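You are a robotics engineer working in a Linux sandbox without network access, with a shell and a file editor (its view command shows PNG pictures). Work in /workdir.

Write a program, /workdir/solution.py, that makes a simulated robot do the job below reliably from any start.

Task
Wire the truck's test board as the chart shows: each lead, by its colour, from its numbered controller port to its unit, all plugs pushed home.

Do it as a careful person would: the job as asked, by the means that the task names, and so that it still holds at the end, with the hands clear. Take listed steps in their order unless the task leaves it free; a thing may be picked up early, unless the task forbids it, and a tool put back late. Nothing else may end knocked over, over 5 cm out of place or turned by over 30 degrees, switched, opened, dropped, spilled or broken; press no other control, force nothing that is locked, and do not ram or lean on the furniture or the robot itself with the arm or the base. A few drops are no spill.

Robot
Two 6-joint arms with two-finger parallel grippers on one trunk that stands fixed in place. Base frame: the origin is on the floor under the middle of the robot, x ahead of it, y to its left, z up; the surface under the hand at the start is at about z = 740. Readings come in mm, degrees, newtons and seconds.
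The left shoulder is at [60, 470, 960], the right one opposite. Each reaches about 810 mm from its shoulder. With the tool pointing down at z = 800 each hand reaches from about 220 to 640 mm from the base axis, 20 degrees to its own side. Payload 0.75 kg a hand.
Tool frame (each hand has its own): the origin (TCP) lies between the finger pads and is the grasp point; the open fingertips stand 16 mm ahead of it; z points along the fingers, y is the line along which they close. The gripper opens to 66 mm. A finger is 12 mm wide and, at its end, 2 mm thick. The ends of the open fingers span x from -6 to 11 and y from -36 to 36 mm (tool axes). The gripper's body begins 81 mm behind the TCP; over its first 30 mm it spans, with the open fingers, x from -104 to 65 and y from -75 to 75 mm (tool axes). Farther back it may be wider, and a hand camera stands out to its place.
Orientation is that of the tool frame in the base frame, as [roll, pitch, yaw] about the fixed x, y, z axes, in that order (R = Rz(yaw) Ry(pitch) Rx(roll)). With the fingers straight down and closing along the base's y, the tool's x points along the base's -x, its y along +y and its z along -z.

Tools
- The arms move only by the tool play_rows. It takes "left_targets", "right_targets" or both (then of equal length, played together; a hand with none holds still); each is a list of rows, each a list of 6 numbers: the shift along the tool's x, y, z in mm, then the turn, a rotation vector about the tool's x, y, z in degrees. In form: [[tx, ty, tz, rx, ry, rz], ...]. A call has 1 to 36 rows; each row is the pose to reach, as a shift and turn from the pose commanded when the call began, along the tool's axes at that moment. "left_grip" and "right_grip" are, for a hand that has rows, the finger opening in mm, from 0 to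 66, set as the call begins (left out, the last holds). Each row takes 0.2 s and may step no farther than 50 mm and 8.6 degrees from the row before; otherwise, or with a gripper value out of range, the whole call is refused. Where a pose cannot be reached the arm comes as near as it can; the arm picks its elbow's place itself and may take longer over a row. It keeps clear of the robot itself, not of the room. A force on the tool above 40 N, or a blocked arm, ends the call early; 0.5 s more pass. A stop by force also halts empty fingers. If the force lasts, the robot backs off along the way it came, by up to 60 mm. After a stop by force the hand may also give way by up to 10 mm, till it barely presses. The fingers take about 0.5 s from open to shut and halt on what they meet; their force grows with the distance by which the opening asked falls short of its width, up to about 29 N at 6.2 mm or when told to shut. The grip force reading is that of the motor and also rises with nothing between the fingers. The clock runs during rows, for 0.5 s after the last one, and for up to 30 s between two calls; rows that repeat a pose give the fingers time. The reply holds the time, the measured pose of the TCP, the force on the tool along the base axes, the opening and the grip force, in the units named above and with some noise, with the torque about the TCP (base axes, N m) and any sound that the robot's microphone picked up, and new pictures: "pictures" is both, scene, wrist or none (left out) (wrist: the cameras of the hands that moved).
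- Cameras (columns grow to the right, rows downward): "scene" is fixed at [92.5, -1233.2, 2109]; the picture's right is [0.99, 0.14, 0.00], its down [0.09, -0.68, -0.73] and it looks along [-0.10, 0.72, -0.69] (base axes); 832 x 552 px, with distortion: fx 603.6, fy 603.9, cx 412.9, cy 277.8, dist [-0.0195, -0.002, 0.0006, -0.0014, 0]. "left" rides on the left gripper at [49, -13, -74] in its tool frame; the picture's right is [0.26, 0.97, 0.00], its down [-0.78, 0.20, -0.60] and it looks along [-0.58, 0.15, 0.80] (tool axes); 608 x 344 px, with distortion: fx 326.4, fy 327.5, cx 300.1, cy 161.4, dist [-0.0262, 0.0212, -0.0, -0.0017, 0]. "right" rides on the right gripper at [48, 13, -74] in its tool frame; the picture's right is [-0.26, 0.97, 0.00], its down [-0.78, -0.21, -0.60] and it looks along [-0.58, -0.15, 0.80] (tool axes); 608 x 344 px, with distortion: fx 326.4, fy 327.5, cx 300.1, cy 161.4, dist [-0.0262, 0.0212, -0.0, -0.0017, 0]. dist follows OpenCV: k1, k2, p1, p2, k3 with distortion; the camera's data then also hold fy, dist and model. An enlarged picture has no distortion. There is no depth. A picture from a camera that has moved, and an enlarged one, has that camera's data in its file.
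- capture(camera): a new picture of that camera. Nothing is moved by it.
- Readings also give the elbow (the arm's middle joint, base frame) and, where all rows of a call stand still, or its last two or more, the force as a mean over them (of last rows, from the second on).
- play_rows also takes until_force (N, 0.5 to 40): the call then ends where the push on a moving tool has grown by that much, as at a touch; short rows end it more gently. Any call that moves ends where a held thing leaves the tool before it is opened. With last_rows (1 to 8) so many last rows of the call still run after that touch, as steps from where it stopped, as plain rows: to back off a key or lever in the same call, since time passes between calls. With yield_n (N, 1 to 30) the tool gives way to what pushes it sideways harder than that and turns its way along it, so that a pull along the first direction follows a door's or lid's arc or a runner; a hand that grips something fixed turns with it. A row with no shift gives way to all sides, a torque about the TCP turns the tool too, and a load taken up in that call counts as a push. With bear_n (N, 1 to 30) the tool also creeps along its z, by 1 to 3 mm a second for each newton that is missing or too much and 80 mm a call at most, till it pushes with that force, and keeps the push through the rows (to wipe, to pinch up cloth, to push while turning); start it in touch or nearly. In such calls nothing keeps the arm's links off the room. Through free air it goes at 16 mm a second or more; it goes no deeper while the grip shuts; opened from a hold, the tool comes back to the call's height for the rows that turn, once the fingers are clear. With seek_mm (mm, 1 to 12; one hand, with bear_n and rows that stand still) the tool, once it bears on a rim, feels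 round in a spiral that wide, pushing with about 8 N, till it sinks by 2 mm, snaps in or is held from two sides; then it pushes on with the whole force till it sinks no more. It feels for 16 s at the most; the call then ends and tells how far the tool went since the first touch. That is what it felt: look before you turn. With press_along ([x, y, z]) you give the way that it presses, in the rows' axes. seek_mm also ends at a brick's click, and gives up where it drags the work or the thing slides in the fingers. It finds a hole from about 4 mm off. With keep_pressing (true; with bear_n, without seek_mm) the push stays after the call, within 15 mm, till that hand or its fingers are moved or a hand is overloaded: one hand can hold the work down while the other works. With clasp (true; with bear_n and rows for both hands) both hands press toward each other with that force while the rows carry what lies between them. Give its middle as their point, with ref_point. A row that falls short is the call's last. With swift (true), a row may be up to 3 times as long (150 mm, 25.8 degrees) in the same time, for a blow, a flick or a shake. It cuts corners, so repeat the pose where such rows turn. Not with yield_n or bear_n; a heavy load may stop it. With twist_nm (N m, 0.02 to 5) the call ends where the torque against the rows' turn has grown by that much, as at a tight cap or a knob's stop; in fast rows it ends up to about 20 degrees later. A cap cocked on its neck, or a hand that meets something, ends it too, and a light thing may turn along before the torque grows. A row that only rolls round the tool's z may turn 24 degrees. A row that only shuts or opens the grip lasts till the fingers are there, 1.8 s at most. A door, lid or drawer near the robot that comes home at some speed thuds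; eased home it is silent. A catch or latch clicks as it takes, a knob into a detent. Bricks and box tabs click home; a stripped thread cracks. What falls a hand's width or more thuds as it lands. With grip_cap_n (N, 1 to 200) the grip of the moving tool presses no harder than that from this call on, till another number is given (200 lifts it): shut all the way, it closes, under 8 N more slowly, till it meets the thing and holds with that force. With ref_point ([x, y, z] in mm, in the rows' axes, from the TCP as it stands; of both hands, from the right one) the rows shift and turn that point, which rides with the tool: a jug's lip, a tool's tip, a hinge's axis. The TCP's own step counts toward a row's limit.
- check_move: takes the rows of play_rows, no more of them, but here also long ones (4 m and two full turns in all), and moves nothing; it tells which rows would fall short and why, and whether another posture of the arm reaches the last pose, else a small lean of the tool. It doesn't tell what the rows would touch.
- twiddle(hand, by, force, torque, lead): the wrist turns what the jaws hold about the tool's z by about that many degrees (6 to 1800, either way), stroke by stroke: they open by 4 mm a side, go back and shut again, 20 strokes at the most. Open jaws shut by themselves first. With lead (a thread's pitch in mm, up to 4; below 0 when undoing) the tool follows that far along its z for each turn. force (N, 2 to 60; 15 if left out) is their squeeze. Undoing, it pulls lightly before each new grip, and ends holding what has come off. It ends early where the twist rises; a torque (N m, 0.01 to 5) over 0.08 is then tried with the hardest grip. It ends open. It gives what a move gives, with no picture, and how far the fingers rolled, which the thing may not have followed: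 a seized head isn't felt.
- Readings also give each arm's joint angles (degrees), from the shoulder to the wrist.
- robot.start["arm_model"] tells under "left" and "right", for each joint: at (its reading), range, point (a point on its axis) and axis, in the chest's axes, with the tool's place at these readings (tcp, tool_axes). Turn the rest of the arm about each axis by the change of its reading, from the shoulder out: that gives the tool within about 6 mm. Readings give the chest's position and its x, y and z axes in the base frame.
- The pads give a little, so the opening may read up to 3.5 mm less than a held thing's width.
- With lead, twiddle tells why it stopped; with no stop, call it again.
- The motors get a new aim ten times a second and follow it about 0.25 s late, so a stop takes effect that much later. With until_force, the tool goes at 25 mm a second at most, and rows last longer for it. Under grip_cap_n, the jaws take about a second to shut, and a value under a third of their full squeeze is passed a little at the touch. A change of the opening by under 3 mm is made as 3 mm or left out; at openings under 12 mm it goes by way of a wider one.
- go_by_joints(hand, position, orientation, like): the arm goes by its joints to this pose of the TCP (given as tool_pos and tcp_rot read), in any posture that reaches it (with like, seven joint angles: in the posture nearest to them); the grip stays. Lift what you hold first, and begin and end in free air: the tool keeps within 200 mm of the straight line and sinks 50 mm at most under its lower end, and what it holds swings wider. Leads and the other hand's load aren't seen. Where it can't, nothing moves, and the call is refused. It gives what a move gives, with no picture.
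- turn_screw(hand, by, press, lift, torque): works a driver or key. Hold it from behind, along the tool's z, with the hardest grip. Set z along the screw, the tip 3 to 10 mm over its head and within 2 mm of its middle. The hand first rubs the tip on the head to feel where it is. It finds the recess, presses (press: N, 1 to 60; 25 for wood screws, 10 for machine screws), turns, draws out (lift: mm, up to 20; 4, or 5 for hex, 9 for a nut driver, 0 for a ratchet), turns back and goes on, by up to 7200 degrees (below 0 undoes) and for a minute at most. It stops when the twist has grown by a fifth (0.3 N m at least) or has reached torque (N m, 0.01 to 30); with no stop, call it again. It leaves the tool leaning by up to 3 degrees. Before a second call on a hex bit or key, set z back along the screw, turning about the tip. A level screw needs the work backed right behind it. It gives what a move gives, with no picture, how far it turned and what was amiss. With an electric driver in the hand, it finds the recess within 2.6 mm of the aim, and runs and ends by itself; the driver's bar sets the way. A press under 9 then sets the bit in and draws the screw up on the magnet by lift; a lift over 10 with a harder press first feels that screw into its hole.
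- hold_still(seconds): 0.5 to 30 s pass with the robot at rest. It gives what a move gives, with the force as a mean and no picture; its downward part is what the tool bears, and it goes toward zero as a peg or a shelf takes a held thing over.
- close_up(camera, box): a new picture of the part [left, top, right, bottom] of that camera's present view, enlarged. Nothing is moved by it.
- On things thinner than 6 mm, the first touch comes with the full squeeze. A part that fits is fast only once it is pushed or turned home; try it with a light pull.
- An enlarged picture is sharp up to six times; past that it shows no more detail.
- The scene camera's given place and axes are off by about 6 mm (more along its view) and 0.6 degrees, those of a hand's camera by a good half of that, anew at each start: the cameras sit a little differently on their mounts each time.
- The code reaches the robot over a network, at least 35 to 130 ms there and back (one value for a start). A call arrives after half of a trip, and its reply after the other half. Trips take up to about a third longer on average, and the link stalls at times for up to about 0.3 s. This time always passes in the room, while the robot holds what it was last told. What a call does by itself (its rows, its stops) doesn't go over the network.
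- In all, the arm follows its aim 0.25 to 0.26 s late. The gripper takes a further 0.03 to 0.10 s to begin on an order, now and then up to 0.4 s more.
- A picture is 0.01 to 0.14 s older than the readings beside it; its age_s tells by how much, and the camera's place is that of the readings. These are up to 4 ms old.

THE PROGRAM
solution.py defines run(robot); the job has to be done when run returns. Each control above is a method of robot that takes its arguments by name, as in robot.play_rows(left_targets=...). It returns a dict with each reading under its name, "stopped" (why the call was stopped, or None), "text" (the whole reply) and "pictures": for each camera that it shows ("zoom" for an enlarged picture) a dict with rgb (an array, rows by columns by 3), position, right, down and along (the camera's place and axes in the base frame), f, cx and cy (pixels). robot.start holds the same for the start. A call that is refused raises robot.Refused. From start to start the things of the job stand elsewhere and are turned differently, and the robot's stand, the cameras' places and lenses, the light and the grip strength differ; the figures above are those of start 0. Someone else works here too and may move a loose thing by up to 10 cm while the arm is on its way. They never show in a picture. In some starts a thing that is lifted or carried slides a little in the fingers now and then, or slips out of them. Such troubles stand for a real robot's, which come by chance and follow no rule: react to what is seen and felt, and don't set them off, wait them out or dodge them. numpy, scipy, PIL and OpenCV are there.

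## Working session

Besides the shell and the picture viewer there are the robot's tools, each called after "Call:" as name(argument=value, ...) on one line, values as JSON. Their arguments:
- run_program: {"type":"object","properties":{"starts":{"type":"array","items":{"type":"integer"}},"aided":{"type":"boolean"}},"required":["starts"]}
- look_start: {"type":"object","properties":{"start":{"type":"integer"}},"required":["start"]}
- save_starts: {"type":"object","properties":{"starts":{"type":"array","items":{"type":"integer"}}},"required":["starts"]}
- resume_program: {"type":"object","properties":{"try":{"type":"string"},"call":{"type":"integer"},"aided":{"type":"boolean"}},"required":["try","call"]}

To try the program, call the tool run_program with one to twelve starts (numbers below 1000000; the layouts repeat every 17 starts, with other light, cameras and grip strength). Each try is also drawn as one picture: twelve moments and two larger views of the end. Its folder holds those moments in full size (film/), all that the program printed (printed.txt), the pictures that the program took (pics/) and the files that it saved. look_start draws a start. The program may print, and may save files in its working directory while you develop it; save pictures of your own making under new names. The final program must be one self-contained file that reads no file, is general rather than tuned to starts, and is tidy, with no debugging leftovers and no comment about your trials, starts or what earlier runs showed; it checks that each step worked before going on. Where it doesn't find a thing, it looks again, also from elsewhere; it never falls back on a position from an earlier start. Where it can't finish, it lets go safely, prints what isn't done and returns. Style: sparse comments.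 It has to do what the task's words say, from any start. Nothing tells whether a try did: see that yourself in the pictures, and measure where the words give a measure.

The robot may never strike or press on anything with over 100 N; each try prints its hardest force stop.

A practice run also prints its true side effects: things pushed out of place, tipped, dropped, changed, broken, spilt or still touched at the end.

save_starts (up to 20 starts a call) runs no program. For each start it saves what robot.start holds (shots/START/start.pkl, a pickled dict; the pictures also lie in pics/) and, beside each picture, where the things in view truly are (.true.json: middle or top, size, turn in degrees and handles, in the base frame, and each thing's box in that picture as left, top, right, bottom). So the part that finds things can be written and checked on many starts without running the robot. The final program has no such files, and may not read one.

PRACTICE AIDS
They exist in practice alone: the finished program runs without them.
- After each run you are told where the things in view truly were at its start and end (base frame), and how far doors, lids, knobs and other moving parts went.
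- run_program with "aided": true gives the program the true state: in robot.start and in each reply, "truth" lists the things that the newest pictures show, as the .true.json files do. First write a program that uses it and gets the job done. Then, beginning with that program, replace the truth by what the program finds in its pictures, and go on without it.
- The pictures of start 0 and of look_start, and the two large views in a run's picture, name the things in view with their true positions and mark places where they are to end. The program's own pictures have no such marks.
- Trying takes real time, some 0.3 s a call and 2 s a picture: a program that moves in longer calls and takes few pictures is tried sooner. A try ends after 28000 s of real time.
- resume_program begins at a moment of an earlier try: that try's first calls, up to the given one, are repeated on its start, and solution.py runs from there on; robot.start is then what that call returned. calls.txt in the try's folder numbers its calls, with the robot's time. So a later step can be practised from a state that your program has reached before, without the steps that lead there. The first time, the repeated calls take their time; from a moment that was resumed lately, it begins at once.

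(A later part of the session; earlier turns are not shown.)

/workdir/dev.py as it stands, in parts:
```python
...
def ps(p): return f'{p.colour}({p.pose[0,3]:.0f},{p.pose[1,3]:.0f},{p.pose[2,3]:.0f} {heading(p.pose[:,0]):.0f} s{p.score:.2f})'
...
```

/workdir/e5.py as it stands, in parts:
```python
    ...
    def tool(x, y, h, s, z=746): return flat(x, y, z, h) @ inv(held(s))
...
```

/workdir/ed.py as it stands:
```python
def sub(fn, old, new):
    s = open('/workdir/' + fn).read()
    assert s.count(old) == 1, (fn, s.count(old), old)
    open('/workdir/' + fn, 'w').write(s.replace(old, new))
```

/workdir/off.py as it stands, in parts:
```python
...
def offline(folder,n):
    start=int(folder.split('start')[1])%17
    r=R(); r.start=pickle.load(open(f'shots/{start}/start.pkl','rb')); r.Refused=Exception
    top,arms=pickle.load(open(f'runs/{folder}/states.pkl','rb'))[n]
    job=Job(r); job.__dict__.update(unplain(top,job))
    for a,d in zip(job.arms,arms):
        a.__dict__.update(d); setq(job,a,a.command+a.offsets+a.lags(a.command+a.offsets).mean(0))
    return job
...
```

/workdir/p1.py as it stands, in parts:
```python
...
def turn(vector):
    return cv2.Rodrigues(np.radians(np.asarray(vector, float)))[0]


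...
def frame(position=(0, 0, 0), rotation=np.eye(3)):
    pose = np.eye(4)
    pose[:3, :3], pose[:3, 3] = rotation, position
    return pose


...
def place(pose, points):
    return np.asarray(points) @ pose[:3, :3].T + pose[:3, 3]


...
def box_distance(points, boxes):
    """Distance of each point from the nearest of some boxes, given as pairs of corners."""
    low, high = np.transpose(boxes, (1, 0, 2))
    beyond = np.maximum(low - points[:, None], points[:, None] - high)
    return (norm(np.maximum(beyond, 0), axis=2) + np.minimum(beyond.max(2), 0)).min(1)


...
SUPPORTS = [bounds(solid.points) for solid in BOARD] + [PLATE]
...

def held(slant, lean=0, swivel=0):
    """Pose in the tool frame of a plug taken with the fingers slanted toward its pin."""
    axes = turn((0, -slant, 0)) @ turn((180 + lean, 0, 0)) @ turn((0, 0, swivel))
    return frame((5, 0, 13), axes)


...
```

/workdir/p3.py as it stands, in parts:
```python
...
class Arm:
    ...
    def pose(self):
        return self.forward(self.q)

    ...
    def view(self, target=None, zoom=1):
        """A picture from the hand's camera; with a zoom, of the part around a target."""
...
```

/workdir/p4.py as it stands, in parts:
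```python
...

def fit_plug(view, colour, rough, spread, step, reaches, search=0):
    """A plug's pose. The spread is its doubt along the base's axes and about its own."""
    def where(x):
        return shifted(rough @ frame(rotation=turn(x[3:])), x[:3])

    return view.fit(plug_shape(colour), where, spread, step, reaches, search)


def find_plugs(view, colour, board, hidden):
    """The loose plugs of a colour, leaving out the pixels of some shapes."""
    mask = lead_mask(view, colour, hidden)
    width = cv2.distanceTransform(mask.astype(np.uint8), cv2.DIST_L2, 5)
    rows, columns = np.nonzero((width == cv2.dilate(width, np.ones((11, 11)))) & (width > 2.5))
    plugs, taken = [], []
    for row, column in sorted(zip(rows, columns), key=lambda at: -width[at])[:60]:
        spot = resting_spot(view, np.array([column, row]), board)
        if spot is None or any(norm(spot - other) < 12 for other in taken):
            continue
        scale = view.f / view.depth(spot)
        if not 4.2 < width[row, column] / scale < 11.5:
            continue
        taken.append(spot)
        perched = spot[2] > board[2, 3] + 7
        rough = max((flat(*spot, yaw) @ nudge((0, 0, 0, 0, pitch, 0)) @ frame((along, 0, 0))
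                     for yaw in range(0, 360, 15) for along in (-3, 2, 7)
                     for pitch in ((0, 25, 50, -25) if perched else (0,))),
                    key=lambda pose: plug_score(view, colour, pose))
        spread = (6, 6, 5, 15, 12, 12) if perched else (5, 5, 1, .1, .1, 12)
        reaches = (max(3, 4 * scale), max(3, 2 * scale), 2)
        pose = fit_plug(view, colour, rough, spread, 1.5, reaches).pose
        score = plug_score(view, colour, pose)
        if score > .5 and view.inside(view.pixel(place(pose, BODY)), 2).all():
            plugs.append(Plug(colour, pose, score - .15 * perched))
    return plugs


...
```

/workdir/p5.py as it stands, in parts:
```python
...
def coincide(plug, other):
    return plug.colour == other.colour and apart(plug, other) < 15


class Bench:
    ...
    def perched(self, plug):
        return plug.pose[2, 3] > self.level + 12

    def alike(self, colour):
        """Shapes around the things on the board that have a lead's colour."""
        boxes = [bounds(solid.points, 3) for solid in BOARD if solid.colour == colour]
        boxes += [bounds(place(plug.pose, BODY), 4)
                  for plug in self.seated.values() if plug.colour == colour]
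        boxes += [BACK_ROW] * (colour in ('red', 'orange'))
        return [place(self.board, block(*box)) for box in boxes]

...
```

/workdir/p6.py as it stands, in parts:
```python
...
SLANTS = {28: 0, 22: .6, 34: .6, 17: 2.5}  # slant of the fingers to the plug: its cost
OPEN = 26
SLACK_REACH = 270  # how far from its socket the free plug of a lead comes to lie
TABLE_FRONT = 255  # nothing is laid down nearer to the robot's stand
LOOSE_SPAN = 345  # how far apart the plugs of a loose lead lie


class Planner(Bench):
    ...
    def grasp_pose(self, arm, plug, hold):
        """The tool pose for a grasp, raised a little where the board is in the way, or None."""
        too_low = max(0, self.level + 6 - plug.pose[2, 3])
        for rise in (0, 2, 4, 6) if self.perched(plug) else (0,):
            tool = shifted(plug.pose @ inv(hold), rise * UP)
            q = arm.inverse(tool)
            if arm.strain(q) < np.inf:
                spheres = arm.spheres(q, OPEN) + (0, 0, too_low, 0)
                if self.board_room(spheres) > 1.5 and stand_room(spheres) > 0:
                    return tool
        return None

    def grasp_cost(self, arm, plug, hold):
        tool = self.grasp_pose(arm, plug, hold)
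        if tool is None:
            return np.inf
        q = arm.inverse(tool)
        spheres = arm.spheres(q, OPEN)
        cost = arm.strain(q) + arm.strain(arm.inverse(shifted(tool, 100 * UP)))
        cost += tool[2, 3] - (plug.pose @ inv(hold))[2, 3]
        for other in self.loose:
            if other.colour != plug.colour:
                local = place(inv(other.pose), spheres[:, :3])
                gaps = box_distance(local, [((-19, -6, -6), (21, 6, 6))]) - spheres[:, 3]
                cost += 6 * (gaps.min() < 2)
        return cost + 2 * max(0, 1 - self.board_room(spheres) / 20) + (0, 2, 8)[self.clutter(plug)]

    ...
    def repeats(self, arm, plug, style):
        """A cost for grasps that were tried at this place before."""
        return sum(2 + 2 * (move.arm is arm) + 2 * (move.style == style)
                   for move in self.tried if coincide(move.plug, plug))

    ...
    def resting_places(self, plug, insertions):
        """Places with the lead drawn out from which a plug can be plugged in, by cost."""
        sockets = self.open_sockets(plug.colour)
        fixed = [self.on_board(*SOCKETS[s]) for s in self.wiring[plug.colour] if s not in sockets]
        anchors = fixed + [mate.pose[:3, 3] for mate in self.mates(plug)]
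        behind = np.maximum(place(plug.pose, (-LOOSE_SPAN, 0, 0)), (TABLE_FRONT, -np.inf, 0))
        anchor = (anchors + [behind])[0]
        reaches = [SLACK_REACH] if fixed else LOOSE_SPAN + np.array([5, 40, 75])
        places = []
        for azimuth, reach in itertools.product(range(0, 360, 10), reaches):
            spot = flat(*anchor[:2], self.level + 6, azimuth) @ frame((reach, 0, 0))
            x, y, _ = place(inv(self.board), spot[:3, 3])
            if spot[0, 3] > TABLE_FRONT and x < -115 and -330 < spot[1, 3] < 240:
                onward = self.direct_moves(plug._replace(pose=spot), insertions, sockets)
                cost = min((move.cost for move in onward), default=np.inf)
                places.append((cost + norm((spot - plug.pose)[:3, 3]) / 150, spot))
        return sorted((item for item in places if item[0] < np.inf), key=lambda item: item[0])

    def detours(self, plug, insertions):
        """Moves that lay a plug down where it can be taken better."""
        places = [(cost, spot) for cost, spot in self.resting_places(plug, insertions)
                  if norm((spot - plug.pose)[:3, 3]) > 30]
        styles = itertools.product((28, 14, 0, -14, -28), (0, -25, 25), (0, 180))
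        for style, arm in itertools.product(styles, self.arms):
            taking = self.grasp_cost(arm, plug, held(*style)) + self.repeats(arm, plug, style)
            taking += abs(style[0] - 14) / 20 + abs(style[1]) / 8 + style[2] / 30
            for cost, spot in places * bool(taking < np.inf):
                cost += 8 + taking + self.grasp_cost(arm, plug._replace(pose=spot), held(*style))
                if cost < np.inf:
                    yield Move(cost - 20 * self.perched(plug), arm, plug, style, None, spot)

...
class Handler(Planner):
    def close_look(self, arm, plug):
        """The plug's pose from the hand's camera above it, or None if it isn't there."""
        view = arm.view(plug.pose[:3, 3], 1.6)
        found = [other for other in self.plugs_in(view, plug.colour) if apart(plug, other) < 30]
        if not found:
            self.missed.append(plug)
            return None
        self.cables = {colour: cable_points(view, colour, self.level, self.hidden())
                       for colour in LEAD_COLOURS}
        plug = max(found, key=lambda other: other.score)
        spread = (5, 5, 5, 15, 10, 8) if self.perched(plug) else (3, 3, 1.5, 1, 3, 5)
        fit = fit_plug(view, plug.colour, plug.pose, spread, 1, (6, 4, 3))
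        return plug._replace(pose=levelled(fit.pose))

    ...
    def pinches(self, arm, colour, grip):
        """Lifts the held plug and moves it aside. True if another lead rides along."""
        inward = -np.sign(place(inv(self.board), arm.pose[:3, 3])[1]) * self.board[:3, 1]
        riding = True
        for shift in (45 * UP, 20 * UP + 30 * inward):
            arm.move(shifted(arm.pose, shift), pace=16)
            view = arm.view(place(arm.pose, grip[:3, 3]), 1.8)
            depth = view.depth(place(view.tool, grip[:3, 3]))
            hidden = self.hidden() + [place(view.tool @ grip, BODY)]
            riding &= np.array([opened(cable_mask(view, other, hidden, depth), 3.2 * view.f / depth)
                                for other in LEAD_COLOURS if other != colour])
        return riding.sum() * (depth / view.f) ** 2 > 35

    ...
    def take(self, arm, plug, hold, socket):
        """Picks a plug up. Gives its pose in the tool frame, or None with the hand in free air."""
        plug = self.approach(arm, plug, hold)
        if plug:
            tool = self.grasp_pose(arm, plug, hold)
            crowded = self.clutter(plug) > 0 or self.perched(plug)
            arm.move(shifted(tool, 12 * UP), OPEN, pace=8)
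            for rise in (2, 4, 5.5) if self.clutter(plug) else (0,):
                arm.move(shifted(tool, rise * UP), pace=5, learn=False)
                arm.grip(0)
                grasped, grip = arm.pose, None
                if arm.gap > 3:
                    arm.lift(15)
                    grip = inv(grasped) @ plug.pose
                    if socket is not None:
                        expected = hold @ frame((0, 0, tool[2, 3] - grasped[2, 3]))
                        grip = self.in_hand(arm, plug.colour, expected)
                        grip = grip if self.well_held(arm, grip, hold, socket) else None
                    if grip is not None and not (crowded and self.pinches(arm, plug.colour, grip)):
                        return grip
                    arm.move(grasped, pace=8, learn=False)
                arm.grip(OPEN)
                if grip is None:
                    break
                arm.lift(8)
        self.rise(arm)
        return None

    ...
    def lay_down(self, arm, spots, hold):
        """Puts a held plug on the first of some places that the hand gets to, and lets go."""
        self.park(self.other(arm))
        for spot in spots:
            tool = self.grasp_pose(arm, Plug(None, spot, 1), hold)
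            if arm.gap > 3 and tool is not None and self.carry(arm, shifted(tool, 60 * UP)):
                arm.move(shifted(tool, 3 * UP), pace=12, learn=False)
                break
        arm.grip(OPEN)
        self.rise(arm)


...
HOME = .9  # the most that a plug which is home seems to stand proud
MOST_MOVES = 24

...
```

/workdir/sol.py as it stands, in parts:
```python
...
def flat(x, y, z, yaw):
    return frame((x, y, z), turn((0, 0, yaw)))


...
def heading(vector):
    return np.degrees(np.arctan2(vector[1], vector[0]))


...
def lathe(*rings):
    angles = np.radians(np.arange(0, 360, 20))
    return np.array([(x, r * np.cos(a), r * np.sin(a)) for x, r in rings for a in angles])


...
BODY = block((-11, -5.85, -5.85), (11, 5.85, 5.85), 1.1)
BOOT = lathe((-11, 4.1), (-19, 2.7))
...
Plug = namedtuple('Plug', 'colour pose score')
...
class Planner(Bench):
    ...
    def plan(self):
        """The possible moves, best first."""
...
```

View /workdir/v/b.png

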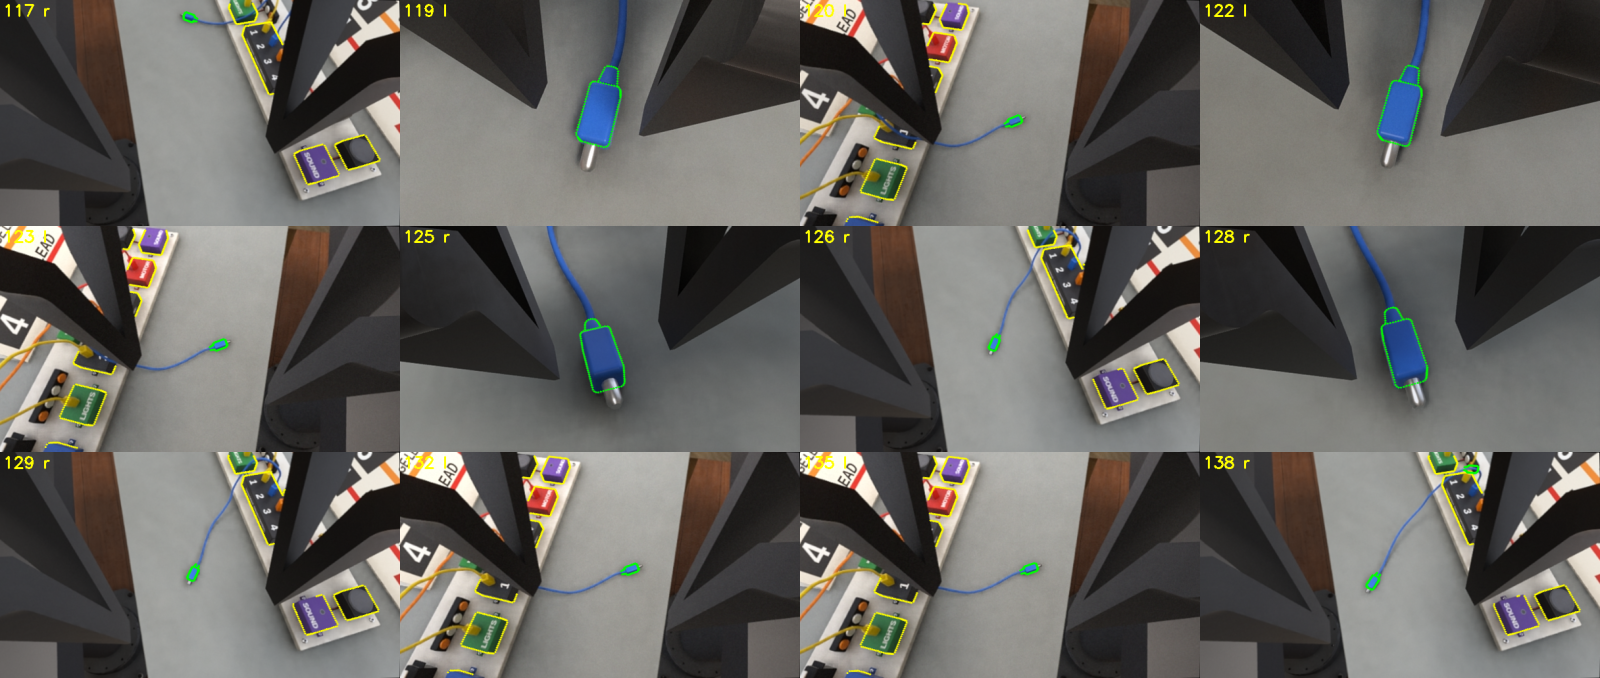

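View /workdir/v/a.png

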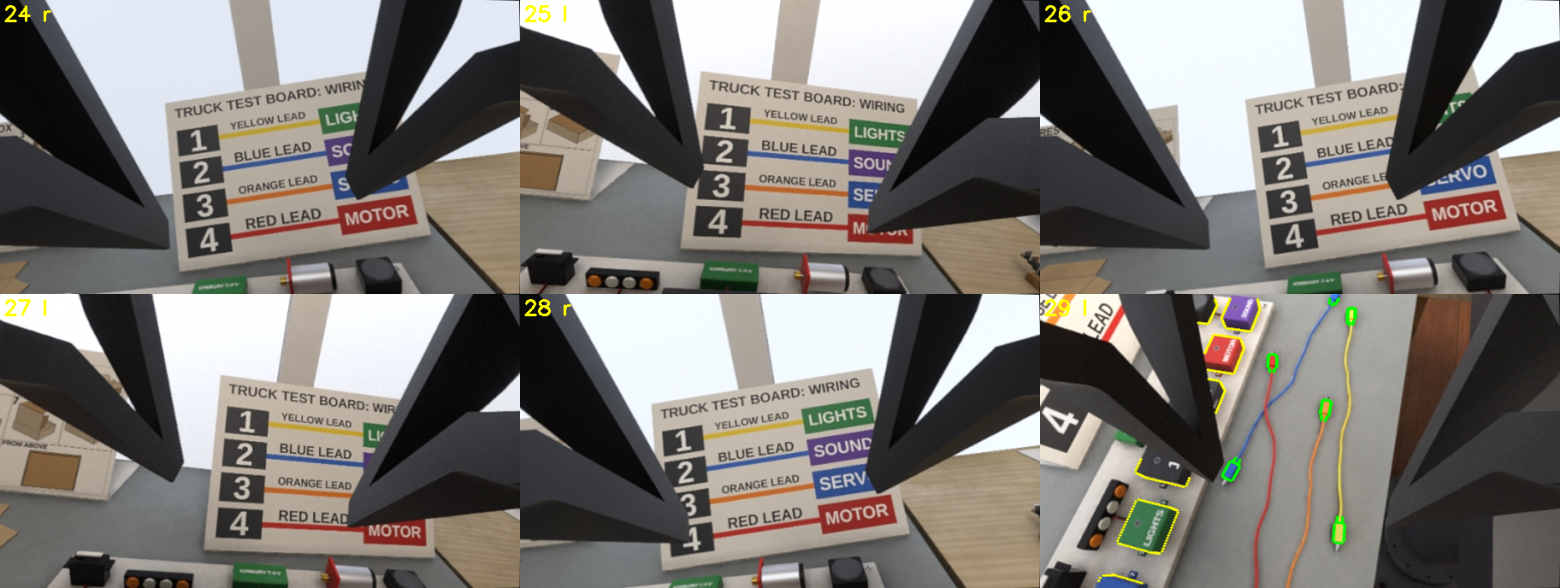

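```bash
cd /workdir && mkdir -p old/v31 && cp p?.py old/v31/ && cat > ed1.py <<'EOF'
from ed import sub
sub('p1.py', '''def held(slant, lean=0, swivel=0):
    """Pose in the tool frame of a plug taken with the fingers slanted toward its pin."""
    axes = turn((0, -slant, 0)) @ turn((180 + lean, 0, 0)) @ turn((0, 0, swivel))
    return frame((5, 0, 13), axes)
''', '''def held(slant, lean=0, swivel=0, point=(0, 0, 0)):
    """Pose in the tool frame of a plug taken at a point, the fingers slanted toward its pin."""
    axes = turn((0, -slant, 0)) @ turn((180 + lean, 0, 0)) @ turn((0, 0, swivel))
    return frame((5, 0, 13) - axes @ point, axes)
''')
sub('p4.py', '''def fit_plug(view, colour, rough''', '''def cramped(spot, board):
    """Whether a plug at this spot may lie on the board or lean on it."""
    return box_distance(place(inv(board), [spot]), SUPPORTS)[0] < 22


def fit_plug(view, colour, rough''')
sub('p4.py', '''        perched = spot[2] > board[2, 3] + 7
''', '''        perched, leaning = spot[2] > board[2, 3] + 7, cramped(spot, board)
''')
sub('p4.py', "((0, 25, 50, -25) if perched else (0,))", "((0, 25, 50, -25) if leaning else (0,))")
sub('p4.py', "spread = (6, 6, 5, 15, 12, 12) if perched else (5, 5, 1, .1, .1, 12)", "spread = (6, 6, 2 + 3 * perched, 15, 12, 12) if leaning else (5, 5, 1, .1, .1, 12)")
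sub('p5.py', '''    def alike(self, colour):''', '''    def cramped(self, plug):
        return self.perched(plug) or cramped(plug.pose[:3, 3], self.board)

    def alike(self, colour):''')
sub('p6.py', '''OPEN = 26
''', '''OPEN = 26
# Where a plug that lies close to the board may be taken, in its frame: body, pin, boot.
HANDLES = {(0, 0, 0): 0, (0, 4, 0): 1, (0, -4, 0): 1, (17, 7, 0): 3, (17, -7, 0): 3,
           (-17, 6, 0): 2, (-17, -6, 0): 2, (-15, 0, 8): 4}
''')
sub('p6.py', '''        """The tool pose for a grasp, raised a little where the board is in the way, or None."""
        too_low = max(0, self.level + 6 - plug.pose[2, 3])
        for rise in (0, 2, 4, 6) if self.perched(plug) else (0,):
''', '''        """The tool pose for a grasp, near the board as deep as there is room for, or None."""
        too_low, deepest = np.clip(self.level + 6 - plug.pose[2, 3], (0, -3), (np.inf, 0))
        for rise in np.arange(deepest, 6.1, 1.5) if self.cramped(plug) else (0,):
''')
sub('p6.py', "cost += tool[2, 3] - (plug.pose @ inv(hold))[2, 3]", "cost += max(0, 1.5 * (tool - plug.pose @ inv(hold))[2, 3])")
sub('p6.py', '''                cost = min((move.cost for move in onward), default=np.inf)
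                places.append(''', '''                cost = min((move.cost for move in onward), default=np.inf)
                cost += sum(3 * coincide(move.plug._replace(pose=move.spot), plug._replace(pose=spot))
                            for move in self.tried if move.spot is not None)
                places.append(''')
sub('p6.py', '''        styles = itertools.product((28, 14, 0, -14, -28), (0, -25, 25), (0, 180))
        for style, arm in itertools.product(styles, self.arms):
            taking = self.grasp_cost(arm, plug, held(*style)) + self.repeats(arm, plug, style)
            taking += abs(style[0] - 14) / 20 + abs(style[1]) / 8 + style[2] / 30
            for cost, spot in places * bool(taking < np.inf):
''', '''        handles = HANDLES if self.cramped(plug) else [(0, 0, 0)]
        styles = itertools.product((28, 14, 0, -14, -28), (0, -25, 25), (0, 180), handles)
        takings = []
        for style, arm in itertools.product(styles, self.arms):
            slant, lean, swivel, handle = style
            cost = abs(slant - 14) / 20 + abs(lean) / 8 + swivel / 30 + HANDLES[handle]
            cost += self.grasp_cost(arm, plug, held(*style)) + self.repeats(arm, plug, style)
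            takings += [(cost, arm, style)] * bool(cost < np.inf)
        for taking, arm, style in sorted(takings, key=lambda taking: taking[0])[:30]:
            for cost, spot in places:
''')
sub('p6.py', "spread = (5, 5, 5, 15, 10, 8) if self.perched(plug) else", "spread = (5, 5, 4, 15, 10, 8) if self.cramped(plug) else")
sub('p6.py', "3.2 * view.f / depth", "2.4 * view.f / depth")
sub('p6.py', "(depth / view.f) ** 2 > 35", "(depth / view.f) ** 2 > 30")
sub('p6.py', "if arm.gap > 3:\n", "if arm.gap > 1.5:\n")
sub('p6.py', "if arm.gap > 3 and tool", "if arm.gap > 1.5 and tool")
sub('p6.py', "MOST_MOVES = 24", "MOST_MOVES = 30")
EOF
python ed1.py && python mk.py dev.py dev2.py && cat t5.py; cat e7.py; cat dev.py | head -80; cat p3.py
```

```text
from off import *
for n in (465,493,521,549,587,656):
    job=offline('029_start47',n)
    t=time.time(); M=job.plan(); print(n,[ps(p) for p in job.loose],time.time()-t)
    for m in M[:3]: print('   ',f'{m.cost:.1f} {m.arm.name[0]} {ps(m.plug)} {m.style} ->{m.socket if m.spot is None else (m.spot[:2, 3].round(), round(heading(m.spot[:, 0])))};')
def _run(robot):
    job = restore(robot, '029_start46', 288)
    arm, socket = job.arms[0], 'blue'
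    az = round(heading(job.board[:3, :3].T @ arm.pose[:3, 2]) / 12) * 12
    plug = Plug('orange', upright(socket, az), 1)
    home = job.board @ plug.pose
    rim = shifted(home, 10 * UP)
    grip = held(18) ; grip[:3, 3] = (6.7, .6, 15)
    log('az', az)
    _m = Arm.move
    def mv(self, *a, **k):
        r = _m(self, *a, **k); job.side_view(job.arms[1], socket, 'orange', self.pose @ grip); return r
    Arm.move = mv
    free = job.withdraw(arm, rim)
    Arm.move = _m
    if free:
        arm.relax(); arm.lift((rim @ inv(grip))[2, 3] + 14 - arm.pose[2, 3])
        grip = job.in_hand(arm, 'orange', grip)
        log('well', job.well_held(arm, grip, held(28), socket))
        grip = job.plug_in(arm, plug, grip, socket)
    if grip is not None:
        job.let_go(arm, home)
        job.seated[socket], job.holders[socket] = plug, (arm, frame(held(0)[:3, 3], grip[:3, :3]))
        job.seat_gap(job.other(arm), plug, socket); job.park(job.other(arm)); job.rise(arm)
        print(job.confirm(socket))
import pickle, time, traceback, os
np.set_printoptions(precision=2, suppress=True, linewidth=170)
LOG = open('log.txt', 'w')
VIEWS = []
def log(*a):
    print(*a, file=LOG, flush=True)
_view = Arm.view
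def view_(self, *a, **k):
    v = _view(self, *a, **k)
    v.n = len(VIEWS)
    VIEWS.append(dict(arm=self.name, rgb=v.rgb, f=v.f, centre=v.centre, pose=v.pose, tool=v.tool, blockers=v.blockers, q=self.q, offsets=self.offsets, mount=self.mount, gap=self.gap, truth=self.link.truth, call=self.link.n, board=BENCH[0].board, seated={k:tuple(p) for k,p in BENCH[0].seated.items()}))
    return v
Arm.view = view_
BENCH = [None]
_fit = View.fit
def fit_(self, solids, where, sigma, step, *a, **k):
    f = _fit(self, solids, where, sigma, step, *a, **k)
    if solids[0].colour != 'moved': VIEWS[self.n].setdefault('draw', []).append(([tuple(s) for s in solids], VIEWS[self.n]['pose'] @ inv(self.pose) @ f.pose, step, f.support, f.count, f.x))
    return f
View.fit = fit_
STATES = {}
def plain(x):
    if isinstance(x, Arm): return ('ARM', x.name)
    if isinstance(x, tuple) and hasattr(x, '_fields'): return ('NT', type(x).__name__, [plain(y) for y in x])
    if isinstance(x, (list, tuple)): return type(x)(plain(y) for y in x)
    if isinstance(x, dict): return {k: plain(y) for k, y in x.items()}
    return x
def unplain(x, job):
    if isinstance(x, tuple) and x and isinstance(x[0], str) and x[0] == 'ARM': return job.arms[x[1] == 'right']
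    if isinstance(x, tuple) and x and isinstance(x[0], str) and x[0] == 'NT': return globals()[x[1]](*[unplain(y, job) for y in x[2]])
    if isinstance(x, (list, tuple)): return type(x)(unplain(y, job) for y in x)
    if isinstance(x, dict): return {k: unplain(y, job) for k, y in x.items()}
    return x
def snapshot():
    b = BENCH[0]
    return (plain({k: v for k, v in b.__dict__.items() if k not in ('link', 'arms')}), [dict(offsets=a.offsets, mount=a.mount, lag=a.lag.copy(), command=a.command) for a in b.arms])
def restore(robot, folder, n):
    robot.start['pictures'] = pickle.load(open(f"/workdir/shots/{int(folder.split('start')[1]) % 17}/start.pkl", 'rb'))['pictures']
    job = Job(robot)
    top, arms = pickle.load(open('/workdir/runs/' + folder + '/states.pkl', 'rb'))[n]
    job.__dict__.update(unplain(top, job)); job.link.n = n
    for a, d in zip(job.arms, arms): a.__dict__.update(d)
    return job
_call = Link.call
Link.n = 0; Link.truth = None
def call_(self, tool, **k):
    STATES[self.n] = snapshot()
    self.n += 1
    r = _call(self, tool, **k)
    if r.get('stopped') == 'refused': log('REFUSED', self.n, tool, r['text'])
    if r.get('truth'): self.truth = r['truth']
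    if r.get('stopped'): log('STOPPED', self.n, r['stopped'])
    for l in r.get('text', '').split('\n'):
        if 'heard' in l: log('  call', self.n, l)
        if 'out of reach' in l: log('SHORT', self.n, l)
    return r
Link.call = call_
def spy(owner, name, show):
    f = owner[name] if isinstance(owner, dict) else getattr(owner, name)
    def g(*a, **k):
        r = f(*a, **k)
        s = show(r, *a, **k)
        if s is not None: log(f'[{BENCH[0].link.n} v{len(VIEWS)-1}]', name, *s)
        return r
    if isinstance(owner, dict): owner[name] = g
    else: setattr(owner, name, g)
def fs(f): return ('none',) if f is None else (f.x, round(f.support, 2), f.count)
def ps(p): return f'{p.colour}({p.pose[0,3]:.0f},{p.pose[1,3]:.0f},{p.pose[2,3]:.0f} {heading(p.pose[:,0]):.0f} s{p.score:.2f})'
G = globals()
spy(G, 'fit_fingers', lambda r, *a: fs(r))
spy(G, 'find_board', lambda r, *a, **k: fs(r))
spy(G, 'find_plugs', lambda r, *a, **k: [ps(p) for p in r] or None)
spy(G, 'read_chart', lambda r, *a, **k: [r])
spy(Bench, 'adjust', lambda r, s, *a: [round(r, 2), s.board[:3, 3], round(heading(s.board[:, 0]), 1)])
spy(Bench, 'calibrate', lambda r, s: [r] + [x for a in s.arms for x in (a.offsets, difference(a.given_mount, a.mount))])
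spy(Bench, 'face', lambda r, s, arm, *a, **k: None if r else ['FAILED', arm.name, *a])
spy(Bench, 'survey', lambda r, s, *w: [ps(p) for p in s.loose] + [s.crossings])
_init = Bench.__init__
def init_(self, robot):
    BENCH[0] = self; _init(self, robot)
# ---------------------------------------------------------------- the arms

UPPER_ARM, FOREARM, HAND, ELBOW_BEND = 305.85, 300., 199.7, 11.23
LIMITS = np.array([(-175, 175), (-104, 70), (2, 178), (-175, 175), (10, 126), (-175, 175)], float)
TOOL_AXES = np.array([[0., 0., 1.], [0., 1., 0.], [-1., 0., 0.]])
STIFFNESS = np.array([2, 3.7, 5, 2, 2.5, .4])  # N m per degree


class Link:
    """The robot, with its latest readings."""

    def __init__(self, robot):
        self.robot, self.readings = robot, robot.start

    def call(self, tool, **arguments):
        try:
            reply = getattr(self.robot, tool)(**arguments)
        except self.robot.Refused as refusal:
            return {'stopped': 'refused', 'text': str(refusal)}
        if 'left_tool_pos' in reply:
            self.readings = reply
        return reply


class Arm:
    """One arm. Joint angles q are true ones: the motors' readings plus calibrated offsets."""

    def __init__(self, link, name):
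        self.link, self.name, self.side = link, name, 1 if name == 'left' else -1
        self.shoulder = np.array([60., 470. * self.side, 960.])
        axes = np.column_stack([(.2562 * self.side, .9666, 0), (-.7758, .2057 * self.side, -.5965),
                                (-.5766, .1528 * self.side, .8026)])
        eye = (48.65, -13 * self.side, -73.3 + .6 * self.side)
        self.given_mount = frame(eye, turn(turn_of(axes)))
        self.mount, self.offsets = self.given_mount, np.zeros(6)
        self.lag = np.array([[.15, 0, .7, .22, .15, .18], [-.16, -.35, -.03, -.12, -.25, -.18]])
        self.command = self.q

    def chain(self, q):
        """Elbow, wrist and tool pose."""
        base = turn((0, 0, -self.side * q[0]))
        elbow = self.shoulder + base @ turn((0, q[1] + ELBOW_BEND, 0))[:, 2] * UPPER_ARM
        forearm = base @ turn((0, q[1] + q[2] - 90, 0))
        wrist = elbow + forearm[:, 0] * FOREARM
        axes = (forearm @ turn((-self.side * q[3], 0, 0)) @ turn((0, q[4], 0))
                @ turn((-self.side * q[5], 0, 0)) @ TOOL_AXES)
        return elbow, wrist, frame(wrist + axes[:, 2] * HAND, axes)

    def forward(self, q):
        return self.chain(q)[2]

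    def inverse(self, pose):
        wrist = pose[:3, 3] - pose[:3, 2] * HAND - self.shoulder
        span = np.clip(norm(wrist), 50, UPPER_ARM + FOREARM - .1)

        def corner(a, b, opposite):
            return np.degrees(np.arccos((a * a + b * b - opposite ** 2) / (2 * a * b)))

        lift = heading((wrist[2], norm(wrist[:2]))) - corner(UPPER_ARM, span, FOREARM)
        bend = 180 - corner(UPPER_ARM, FOREARM, span)
        forearm = turn((0, 0, heading(wrist))) @ turn((0, lift + bend - 90, 0))
        m = forearm.T @ pose[:3, :3] @ TOOL_AXES.T
        return np.array([-self.side * heading(wrist), lift - ELBOW_BEND, bend + ELBOW_BEND,
                         -self.side * heading((-m[2, 0], m[1, 0])),
                         heading((m[0, 0], norm(m[1:, 0]))),
                         -self.side * heading((m[0, 2], m[0, 1]))])

    def strain(self, q):
        """A cost that grows toward the joints' limits and toward a stretched arm."""
        read = q - self.offsets
        room = np.minimum(read - LIMITS[:, 0], LIMITS[:, 1] - read)
        room[2] = min(room[2], (q[2] - ELBOW_BEND - 18) / 2)
        if room.min() < 1.5:
            return np.inf
        return 3 * np.sum(np.maximum(0, 1 - room / 16) ** 2) + 6 * (room.min() < 4)

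    def spheres(self, q, gap):
        """Rows of x, y, z and radius that cover the arm; those of the fingers have no radius."""
        elbow, wrist, pose = self.chain(q)
        tips = np.vstack([finger(side, gap, (16, 9, 2, -6, -14, -22, -32, -43, -54, -68))
                          for side in (1, -1)])
        body = np.array([(55, -13 * self.side, -81, 16), (-90, 0, -112, 33), (-50, 0, -135, 22),
                         *((0, y, -95, 25) for y in range(-60, 61, 20)),
                         *((0, 0, z, 35) for z in (-130, -165, -200))], float)
        links = np.vstack([np.linspace(wrist, elbow, 7)[1:],
                           np.linspace(elbow, self.shoulder, 6)[1:]])
        return np.vstack([np.c_[place(pose, tips), np.zeros(len(tips))],
                          np.c_[place(pose, body[:, :3]), body[:, 3]],
                          np.c_[links, np.full(len(links), 38)]])

    def lags(self, q):
        """Where each joint comes to rest beyond its command, after moving down or up its range."""
        reach = norm((place(self.forward(q), (0, 0, -150)) - self.shoulder)[:2]) / 1000
        return self.lag + np.outer((5.7, 1.3), np.eye(6)[1]) * reach

    def at_ease(self):
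        """The command under which the arm stays where it is without pressing."""
        return self.q - self.offsets - self.lags(self.q).mean(0)

    def reading(self, name):
        return self.link.readings[f'{self.name}_{name}']

    @property
    def q(self):
        roll, pitch, yaw = self.reading('tcp_rot')
        axes = turn((0, 0, yaw)) @ turn((0, pitch, 0)) @ turn((roll, 0, 0))
        fine = self.inverse(frame(self.reading('tool_pos'), axes))
        rough = np.delete(self.reading('joint angles'), 2)
        return (fine if np.abs(fine - rough).max() < .5 else rough) + self.offsets

    @property
    def pose(self):
        return self.forward(self.q)

    @property
    def gap(self):
        return self.reading('finger_gap')

    @property
    def holding(self):
        """Whether the fingers stand as they do on a plug's body."""
        return 8.5 < self.gap < 13.5

    def fingers(self):
        return [place(self.pose, finger(side, self.gap)) for side in (1, -1)]

    def view(self, target=None, zoom=1):
        """A picture from the hand's camera; with a zoom, of the part around a target."""
        if zoom > 1:
            whole = self.link.robot.start['pictures'][self.name]
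            size = np.array(whole['rgb'].shape[1::-1])
            local = place(inv(self.pose @ self.mount), target)
            middle = local[:2] / local[2] * whole['f'] + (whole['cx'], whole['cy'])
            corner = np.clip(middle - size / zoom / 2, 0, size - size / zoom)
            box = np.r_[corner, corner + size / zoom].tolist()
            view = View(self.link.call('close_up', camera=self.name, box=box)['pictures']['zoom'])
        else:
            view = View(self.link.call('capture', camera=self.name)['pictures'][self.name])
        view.tool, view.gap = self.pose, self.gap
        given = self.forward(self.q - self.offsets) @ self.given_mount
        view.pose = view.tool @ self.mount @ inv(given) @ view.pose
        view.blockers = self.fingers()
        return view

    def aimed(self, target, azimuth, tilt, distance):
        """Joint angles at which the camera looks at a target."""
        axes = pointing(azimuth, tilt)
        return self.inverse(frame(target - axes @ place(self.mount, (0, 0, distance)), axes))

    def line(self, start, pose):
        """Joint angles along a straight line of the tool, or None where it can't be followed."""
        first = self.forward(start)
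        step = difference(first, pose)
        count = 1 + int(max(norm(step[:3]) / 8, norm(step[3:]) / 3))
        path = np.array([start] + [self.inverse(first @ nudge(step * (i + 1) / count))
                                   for i in range(count)])
        jumps = np.abs(np.diff(path, axis=0)).max() > 30
        return None if jumps or self.strain(path[-1]) == np.inf else path

    def swing(self, start, end, rise=0):
        """A path on which the wrist turns evenly while the tool keeps near a straight line."""
        a, b = self.forward(start)[:3, 3], self.forward(end)[:3, 3]
        path = np.linspace(start, end, 17)
        for q, t in zip(path[1:-1], np.linspace(0, 1, 17)[1:-1]):
            goal = a + (b - a) * t + UP * rise * min(1, 1.5 * np.sin(np.pi * t))
            q[:3] += estimate(lambda x: self.forward(q + np.r_[x, 0, 0, 0])[:3, 3] - goal,
                              [.5] * 3, rounds=2, outlier=1e4)[0]
        return path

    def play(self, commands, grip=None):
        """Plays commanded joint angles as rows. Gives the last reply."""
        for first in range(0, len(commands), 36):
            origin = self.forward(self.command)
            batch = commands[first:first + 36]
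            rows = [difference(origin, self.forward(c)).tolist() for c in batch]
            grips = {} if grip is None else {f'{self.name}_grip': grip}
            reply = self.link.call('play_rows', **{f'{self.name}_targets': rows}, **grips)
            self.command = batch[-1]
            if self.fell_short(reply):
                self.command = self.at_ease()
                self.anchor()
                break
        return reply

    @staticmethod
    def fell_short(reply):
        return bool(reply['stopped']) or 'out of reach' in reply['text']

    def follow(self, path, grip=None, pace=22, learn=True):
        """Follows a path of joint angles, leading each joint by its lag. True if it arrived."""
        poses = [self.forward(q) for q in path]
        steps = np.array([difference(a, b) for a, b in zip(poses, poses[1:])])
        rows = np.max([norm(steps[:, :3], axis=1) / pace, norm(steps[:, 3:], axis=1) / 5,
                       np.abs(np.diff(path, axis=0)).max(1) / 7], axis=0)
        effort = np.r_[0, np.cumsum(rows + 1e-6)]
        marks = np.linspace(0, effort[-1], int(effort[-1]) + 2)
        marks = np.insert(marks, -1, marks[-1] - marks[1] / 4)
        path = np.column_stack([np.interp(marks, effort, joint) for joint in np.transpose(path)])
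        lag, commands = path[0] - self.offsets - self.command, []
        moving = np.ptp(path, axis=0) > (.04, .04, .04, .2, .2, .4)
        for before, q in zip(path, path[1:]):
            wanted = np.where(q > before, *self.lags(q)[::-1])
            turning = moving & (np.abs(q - before) > .002)
            lag = np.where(turning, np.clip(wanted, lag - 1.4, lag + 1.4), lag)
            commands.append(q - self.offsets - lag)
        reply = self.play(commands + commands[-1:], grip)
        error = self.q - path[-1]
        if learn and not self.fell_short(reply):
            for joint in np.flatnonzero((lag == wanted) & (np.abs(error) < 1)):
                rising = int(path[-1, joint] > path[-2, joint])
                self.lag[rising, joint] += error[joint] * (.5 if joint < 3 else .2)
        return not reply['stopped'] and np.abs(error).max() < 5

    def move(self, pose, grip=None, pace=22, learn=True):
        path = self.line(self.q, pose)
        return path is not None and self.follow(path, grip, pace, learn)

    def lift(self, height, pace=8):
        goal = shifted(self.pose, height * UP)
        for _ in range(2):
            if self.pose[2, 3] < goal[2, 3] - 3:
                self.move(goal, pace=pace)

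    def grip(self, gap):
        return self.play([self.command] * 4, gap)

    def press(self, poses, force):
        """Goes through some poses with a downward push, led by each joint's give under it."""
        q, height = self.q, self.pose[2, 3]
        lever = np.array([self.forward(q + d)[2, 3] - height for d in np.eye(6)]) / np.radians(1000)
        lag = np.where(lever < 0, *self.lags(q)[::-1])
        lag = np.where(np.abs(lever) > .03, lag, q - self.offsets - self.command)
        give = lever * force / STIFFNESS
        commands = [self.inverse(pose) - self.offsets - lag - give for pose in poses]
        onset = np.linspace(self.command, commands[0], 4)[1:-1]
        return self.play([*onset, *commands, *commands[-1:] * 2])

    def relax(self):
        self.play(np.linspace(self.command, self.at_ease(), 4)[1:])

    def anchor(self):
        """Commands the present place outright, so that later rows start from a known pose."""
        command = self.at_ease()
        pose = self.forward(command)
        angles = [heading((pose[2, 2], pose[2, 1])), -np.degrees(np.arcsin(pose[2, 0])),
                  heading(pose[:2, 0])]
        reply = self.link.call('go_by_joints', hand=self.name, position=pose[:3, 3].tolist(),
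                               orientation=[float(a) for a in angles],
                               like=np.insert(command, 2, 0).tolist())
        if reply['stopped'] != 'refused':
            self.command = command
```

```bash
cd /workdir && cat > t5.py <<'EOF'
from off import *
def show(M):
    for m in M[:3]: print('   ',f'{m.cost:.1f} {m.arm.name[0]} {ps(m.plug)} {m.style} ->{m.socket if m.spot is None else (m.spot[:2, 3].round(), round(heading(m.spot[:, 0])))};')
for n in (386,410,451,459,477,481):
    job=offline('031_start56',n)
    t=time.time(); M=job.plan(); print(n,[ps(p) for p in job.loose],round(time.time()-t,1),len(M)); show(M)
job=offline('031_start56',451)
for y in (90,-100,200):
  for az in range(0,360,30):
    pose=job.board@flat(0,y,6,az)
    pts=np.vstack([BODY,BOOT,lathe((21,2))])
    x=-75-place(flat(0,0,0,az),pts)[:,0].max()
    job.loose=[Plug('yellow',job.board@flat(x-.5,y,6,az),1)]
    t=time.time(); M=job.plan(); print(y,az,round(x),round(time.time()-t,1),len(M),end=' '); show(M[:1]) if M else print()
EOF
python t5.py | grep -v "^\["
```

```text
386 ['yellow(381,73,745 160 s0.86)', 'yellow(484,-85,755 167 s0.69)'] 1.4 149
    16.6 r yellow(484,-85,755 167 s0.69) (0, 0, 0, (17, 7, 0)) ->(array([ 320., -272.]), -100);
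    16.6 r yellow(484,-85,755 167 s0.69) (0, 0, 0, (17, 7, 0)) ->(array([ 381., -312.]), -90);
    16.7 r yellow(484,-85,755 167 s0.69) (-14, 0, 0, (17, -7, 0)) ->(array([ 441., -272.]), -80);
410 ['yellow(393,-237,745 -155 s0.90)', 'yellow(488,20,745 -175 s0.69)'] 1.3 136
    27.5 r yellow(393,-237,745 -155 s0.90) (17,) ->1;
    29.6 r yellow(393,-237,745 -155 s0.90) (17,) ->green;
    32.9 l yellow(488,20,745 -175 s0.69) (-28, 0, 0, (17, -7, 0)) ->(array([393., 148.]), 90);
451 ['yellow(472,25,745 125 s0.83)'] 1.4 186
    -7.9 r yellow(472,25,745 125 s0.83) (14, 25, 0, (0, 4, 0)) ->(array([289.,  89.]), 160);
    -7.8 r yellow(472,25,745 125 s0.83) (14, 25, 0, (0, 4, 0)) ->(array([277.,  43.]), 170);
    -7.1 r yellow(472,25,745 125 s0.83) (0, 25, 0, (0, 4, 0)) ->(array([289.,  89.]), 160);
459 ['yellow(474,21,745 116 s0.70)'] 1.4 182
    -7.7 r yellow(474,21,745 116 s0.70) (14, 25, 0, (0, 4, 0)) ->(array([289.,  89.]), 160);
    -7.6 r yellow(474,21,745 116 s0.70) (14, 25, 0, (0, 4, 0)) ->(array([277.,  43.]), 170);
    -6.7 r yellow(474,21,745 116 s0.70) (0, 25, 0, (0, 4, 0)) ->(array([289.,  89.]), 160);
477 ['yellow(478,28,745 107 s0.72)'] 1.4 206
    -3.9 r yellow(478,28,745 107 s0.72) (14, 25, 0, (17, 7, 0)) ->(array([289.,  89.]), 160);
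    -3.8 r yellow(478,28,745 107 s0.72) (14, 25, 0, (17, 7, 0)) ->(array([277.,  43.]), 170);
    -3.1 r yellow(478,28,745 107 s0.72) (28, 25, 0, (17, 7, 0)) ->(array([289.,  89.]), 160);
481 ['yellow(478,32,745 117 s0.82)'] 1.4 190
    -4.2 r yellow(478,32,745 117 s0.82) (14, 25, 0, (17, 7, 0)) ->(array([289.,  89.]), 160);
    -4.0 r yellow(478,32,745 117 s0.82) (14, 25, 0, (17, 7, 0)) ->(array([277.,  43.]), 170);
    -3.1 r yellow(478,32,745 117 s0.82) (14, 25, 0, (17, 7, 0)) ->(array([273.,  -3.]), 180);
90 0 -96 0.1 6     -20.6 l yellow(467,34,745 -1 s1.00) (28,) ->green;
90 30 -94 0.1 8     -19.7 r yellow(469,34,745 29 s1.00) (28,) ->green;
90 60 -87 1.5 183     -6.8 r yellow(476,34,745 59 s1.00) (28, 0, 0, (-17, 6, 0)) ->(array([289., -96.]), -160);
90 90 -81 1.3 182     -4.8 r yellow(482,34,745 89 s1.00) (14, 25, 0, (-15, 0, 8)) ->(array([289.,  89.]), 160);
90 120 -87 1.5 180     -6.3 r yellow(476,34,745 119 s1.00) (14, 25, 0, (17, 7, 0)) ->(array([289.,  89.]), 160);
90 150 -93 1.3 175     -8.5 l yellow(470,34,745 149 s1.00) (-14, 0, 0, (0, 0, 0)) ->(array([289.,  89.]), 160);
90 180 -94 1.2 195     -8.9 l yellow(469,34,745 179 s1.00) (-28, 0, 0, (0, 0, 0)) ->(array([289.,  89.]), 160);
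90 210 -93 1.3 178     -7.4 r yellow(470,34,745 -151 s1.00) (-28, 0, 0, (0, 0, 0)) ->(array([289., -96.]), -160);
90 240 -87 1.5 172     -4.5 l yellow(476,34,745 -121 s1.00) (14, -25, 0, (17, -7, 0)) ->(array([289.,  89.]), 160);
90 270 -81 1.5 211     -2.8 l yellow(482,34,745 -91 s1.00) (14, -25, 0, (-15, 0, 8)) ->(array([336., 170.]), 140);
90 300 -87 1.4 199     -8.1 l yellow(476,34,745 -61 s1.00) (14, 0, 0, (-17, -6, 0)) ->(array([289.,  89.]), 160);
90 330 -94 0.1 4     -19.7 l yellow(469,34,745 -31 s1.00) (28,) ->green;
-100 0 -96 0.1 4     -22.8 r yellow(463,-156,745 -1 s1.00) (28,) ->green;
-100 30 -94 0.1 3     -21.3 r yellow(465,-156,745 29 s1.00) (22,) ->green;
-100 60 -87 1.6 204     -11.3 r yellow(472,-156,745 59 s1.00) (14, 0, 0, (-17, 6, 0)) ->(array([ 369., -210.]), -130);
-100 90 -81 1.8 219     -5.5 r yellow(478,-156,745 89 s1.00) (0, 25, 0, (-15, 0, 8)) ->(array([277.,  43.]), 170);
-100 120 -87 1.5 183     -9.8 r yellow(472,-156,745 119 s1.00) (0, 0, 0, (17, 7, 0)) ->(array([277.,  43.]), 170);
-100 150 -93 0.1 1     -16.8 r yellow(466,-156,745 149 s1.00) (17,) ->green;
-100 180 -94 0.1 1     -18.5 r yellow(465,-156,745 179 s1.00) (17,) ->green;
-100 210 -93 1.4 179     -12.2 r yellow(466,-156,745 -151 s1.00) (0, 0, 0, (0, 0, 0)) ->(array([277.,  43.]), 170);
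-100 240 -87 1.5 165     -9.6 r yellow(472,-156,745 -121 s1.00) (14, 0, 0, (17, -7, 0)) ->(array([ 369., -210.]), -130);
-100 270 -81 1.5 161     -5.6 r yellow(478,-156,745 -91 s1.00) (14, -25, 0, (-15, 0, 8)) ->(array([ 369., -210.]), -130);
-100 300 -87 1.4 187     -11.3 r yellow(472,-156,745 -61 s1.00) (14, 0, 0, (-17, -6, 0)) ->(array([ 369., -210.]), -130);
-100 330 -94 0.1 4     -22.0 r yellow(465,-156,745 -31 s1.00) (28,) ->green;
200 0 -96 0.1 4     -24.6 l yellow(470,144,745 -1 s1.00) (28,) ->green;
200 30 -94 0.1 4     -23.7 l yellow(471,144,745 29 s1.00) (28,) ->green;
200 60 -87 1.3 183     -13.0 l yellow(478,144,745 59 s1.00) (14, 0, 0, (-17, 6, 0)) ->(array([369., 203.]), 130);
200 90 -81 1.4 148     -7.3 l yellow(485,144,745 89 s1.00) (14, 25, 0, (-15, 0, 8)) ->(array([369., 203.]), 130);
200 120 -87 1.4 158     -11.0 l yellow(479,144,745 119 s1.00) (0, 0, 0, (17, 7, 0)) ->(array([369., 203.]), 130);
200 150 -93 1.3 180     -13.7 l yellow(473,144,745 149 s1.00) (0, 0, 0, (0, 0, 0)) ->(array([369., 203.]), 130);
200 180 -94 0.1 1     -17.9 l yellow(472,144,745 179 s1.00) (17,) ->green;
200 210 -93 0.1 1     -18.1 l yellow(473,144,745 -151 s1.00) (17,) ->green;
200 240 -87 1.5 185     -11.4 l yellow(479,144,745 -121 s1.00) (14, 0, 0, (17, -7, 0)) ->(array([369., 203.]), 130);
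200 270 -81 1.6 219     -6.7 l yellow(485,144,745 -91 s1.00) (0, -25, 0, (-15, 0, 8)) ->(array([369., 203.]), 130);
200 300 -87 1.4 184     -13.0 l yellow(478,144,745 -61 s1.00) (14, 0, 0, (-17, -6, 0)) ->(array([369., 203.]), 130);
200 330 -94 0.1 3     -22.2 l yellow(471,144,745 -31 s1.00) (22,) ->green;
```

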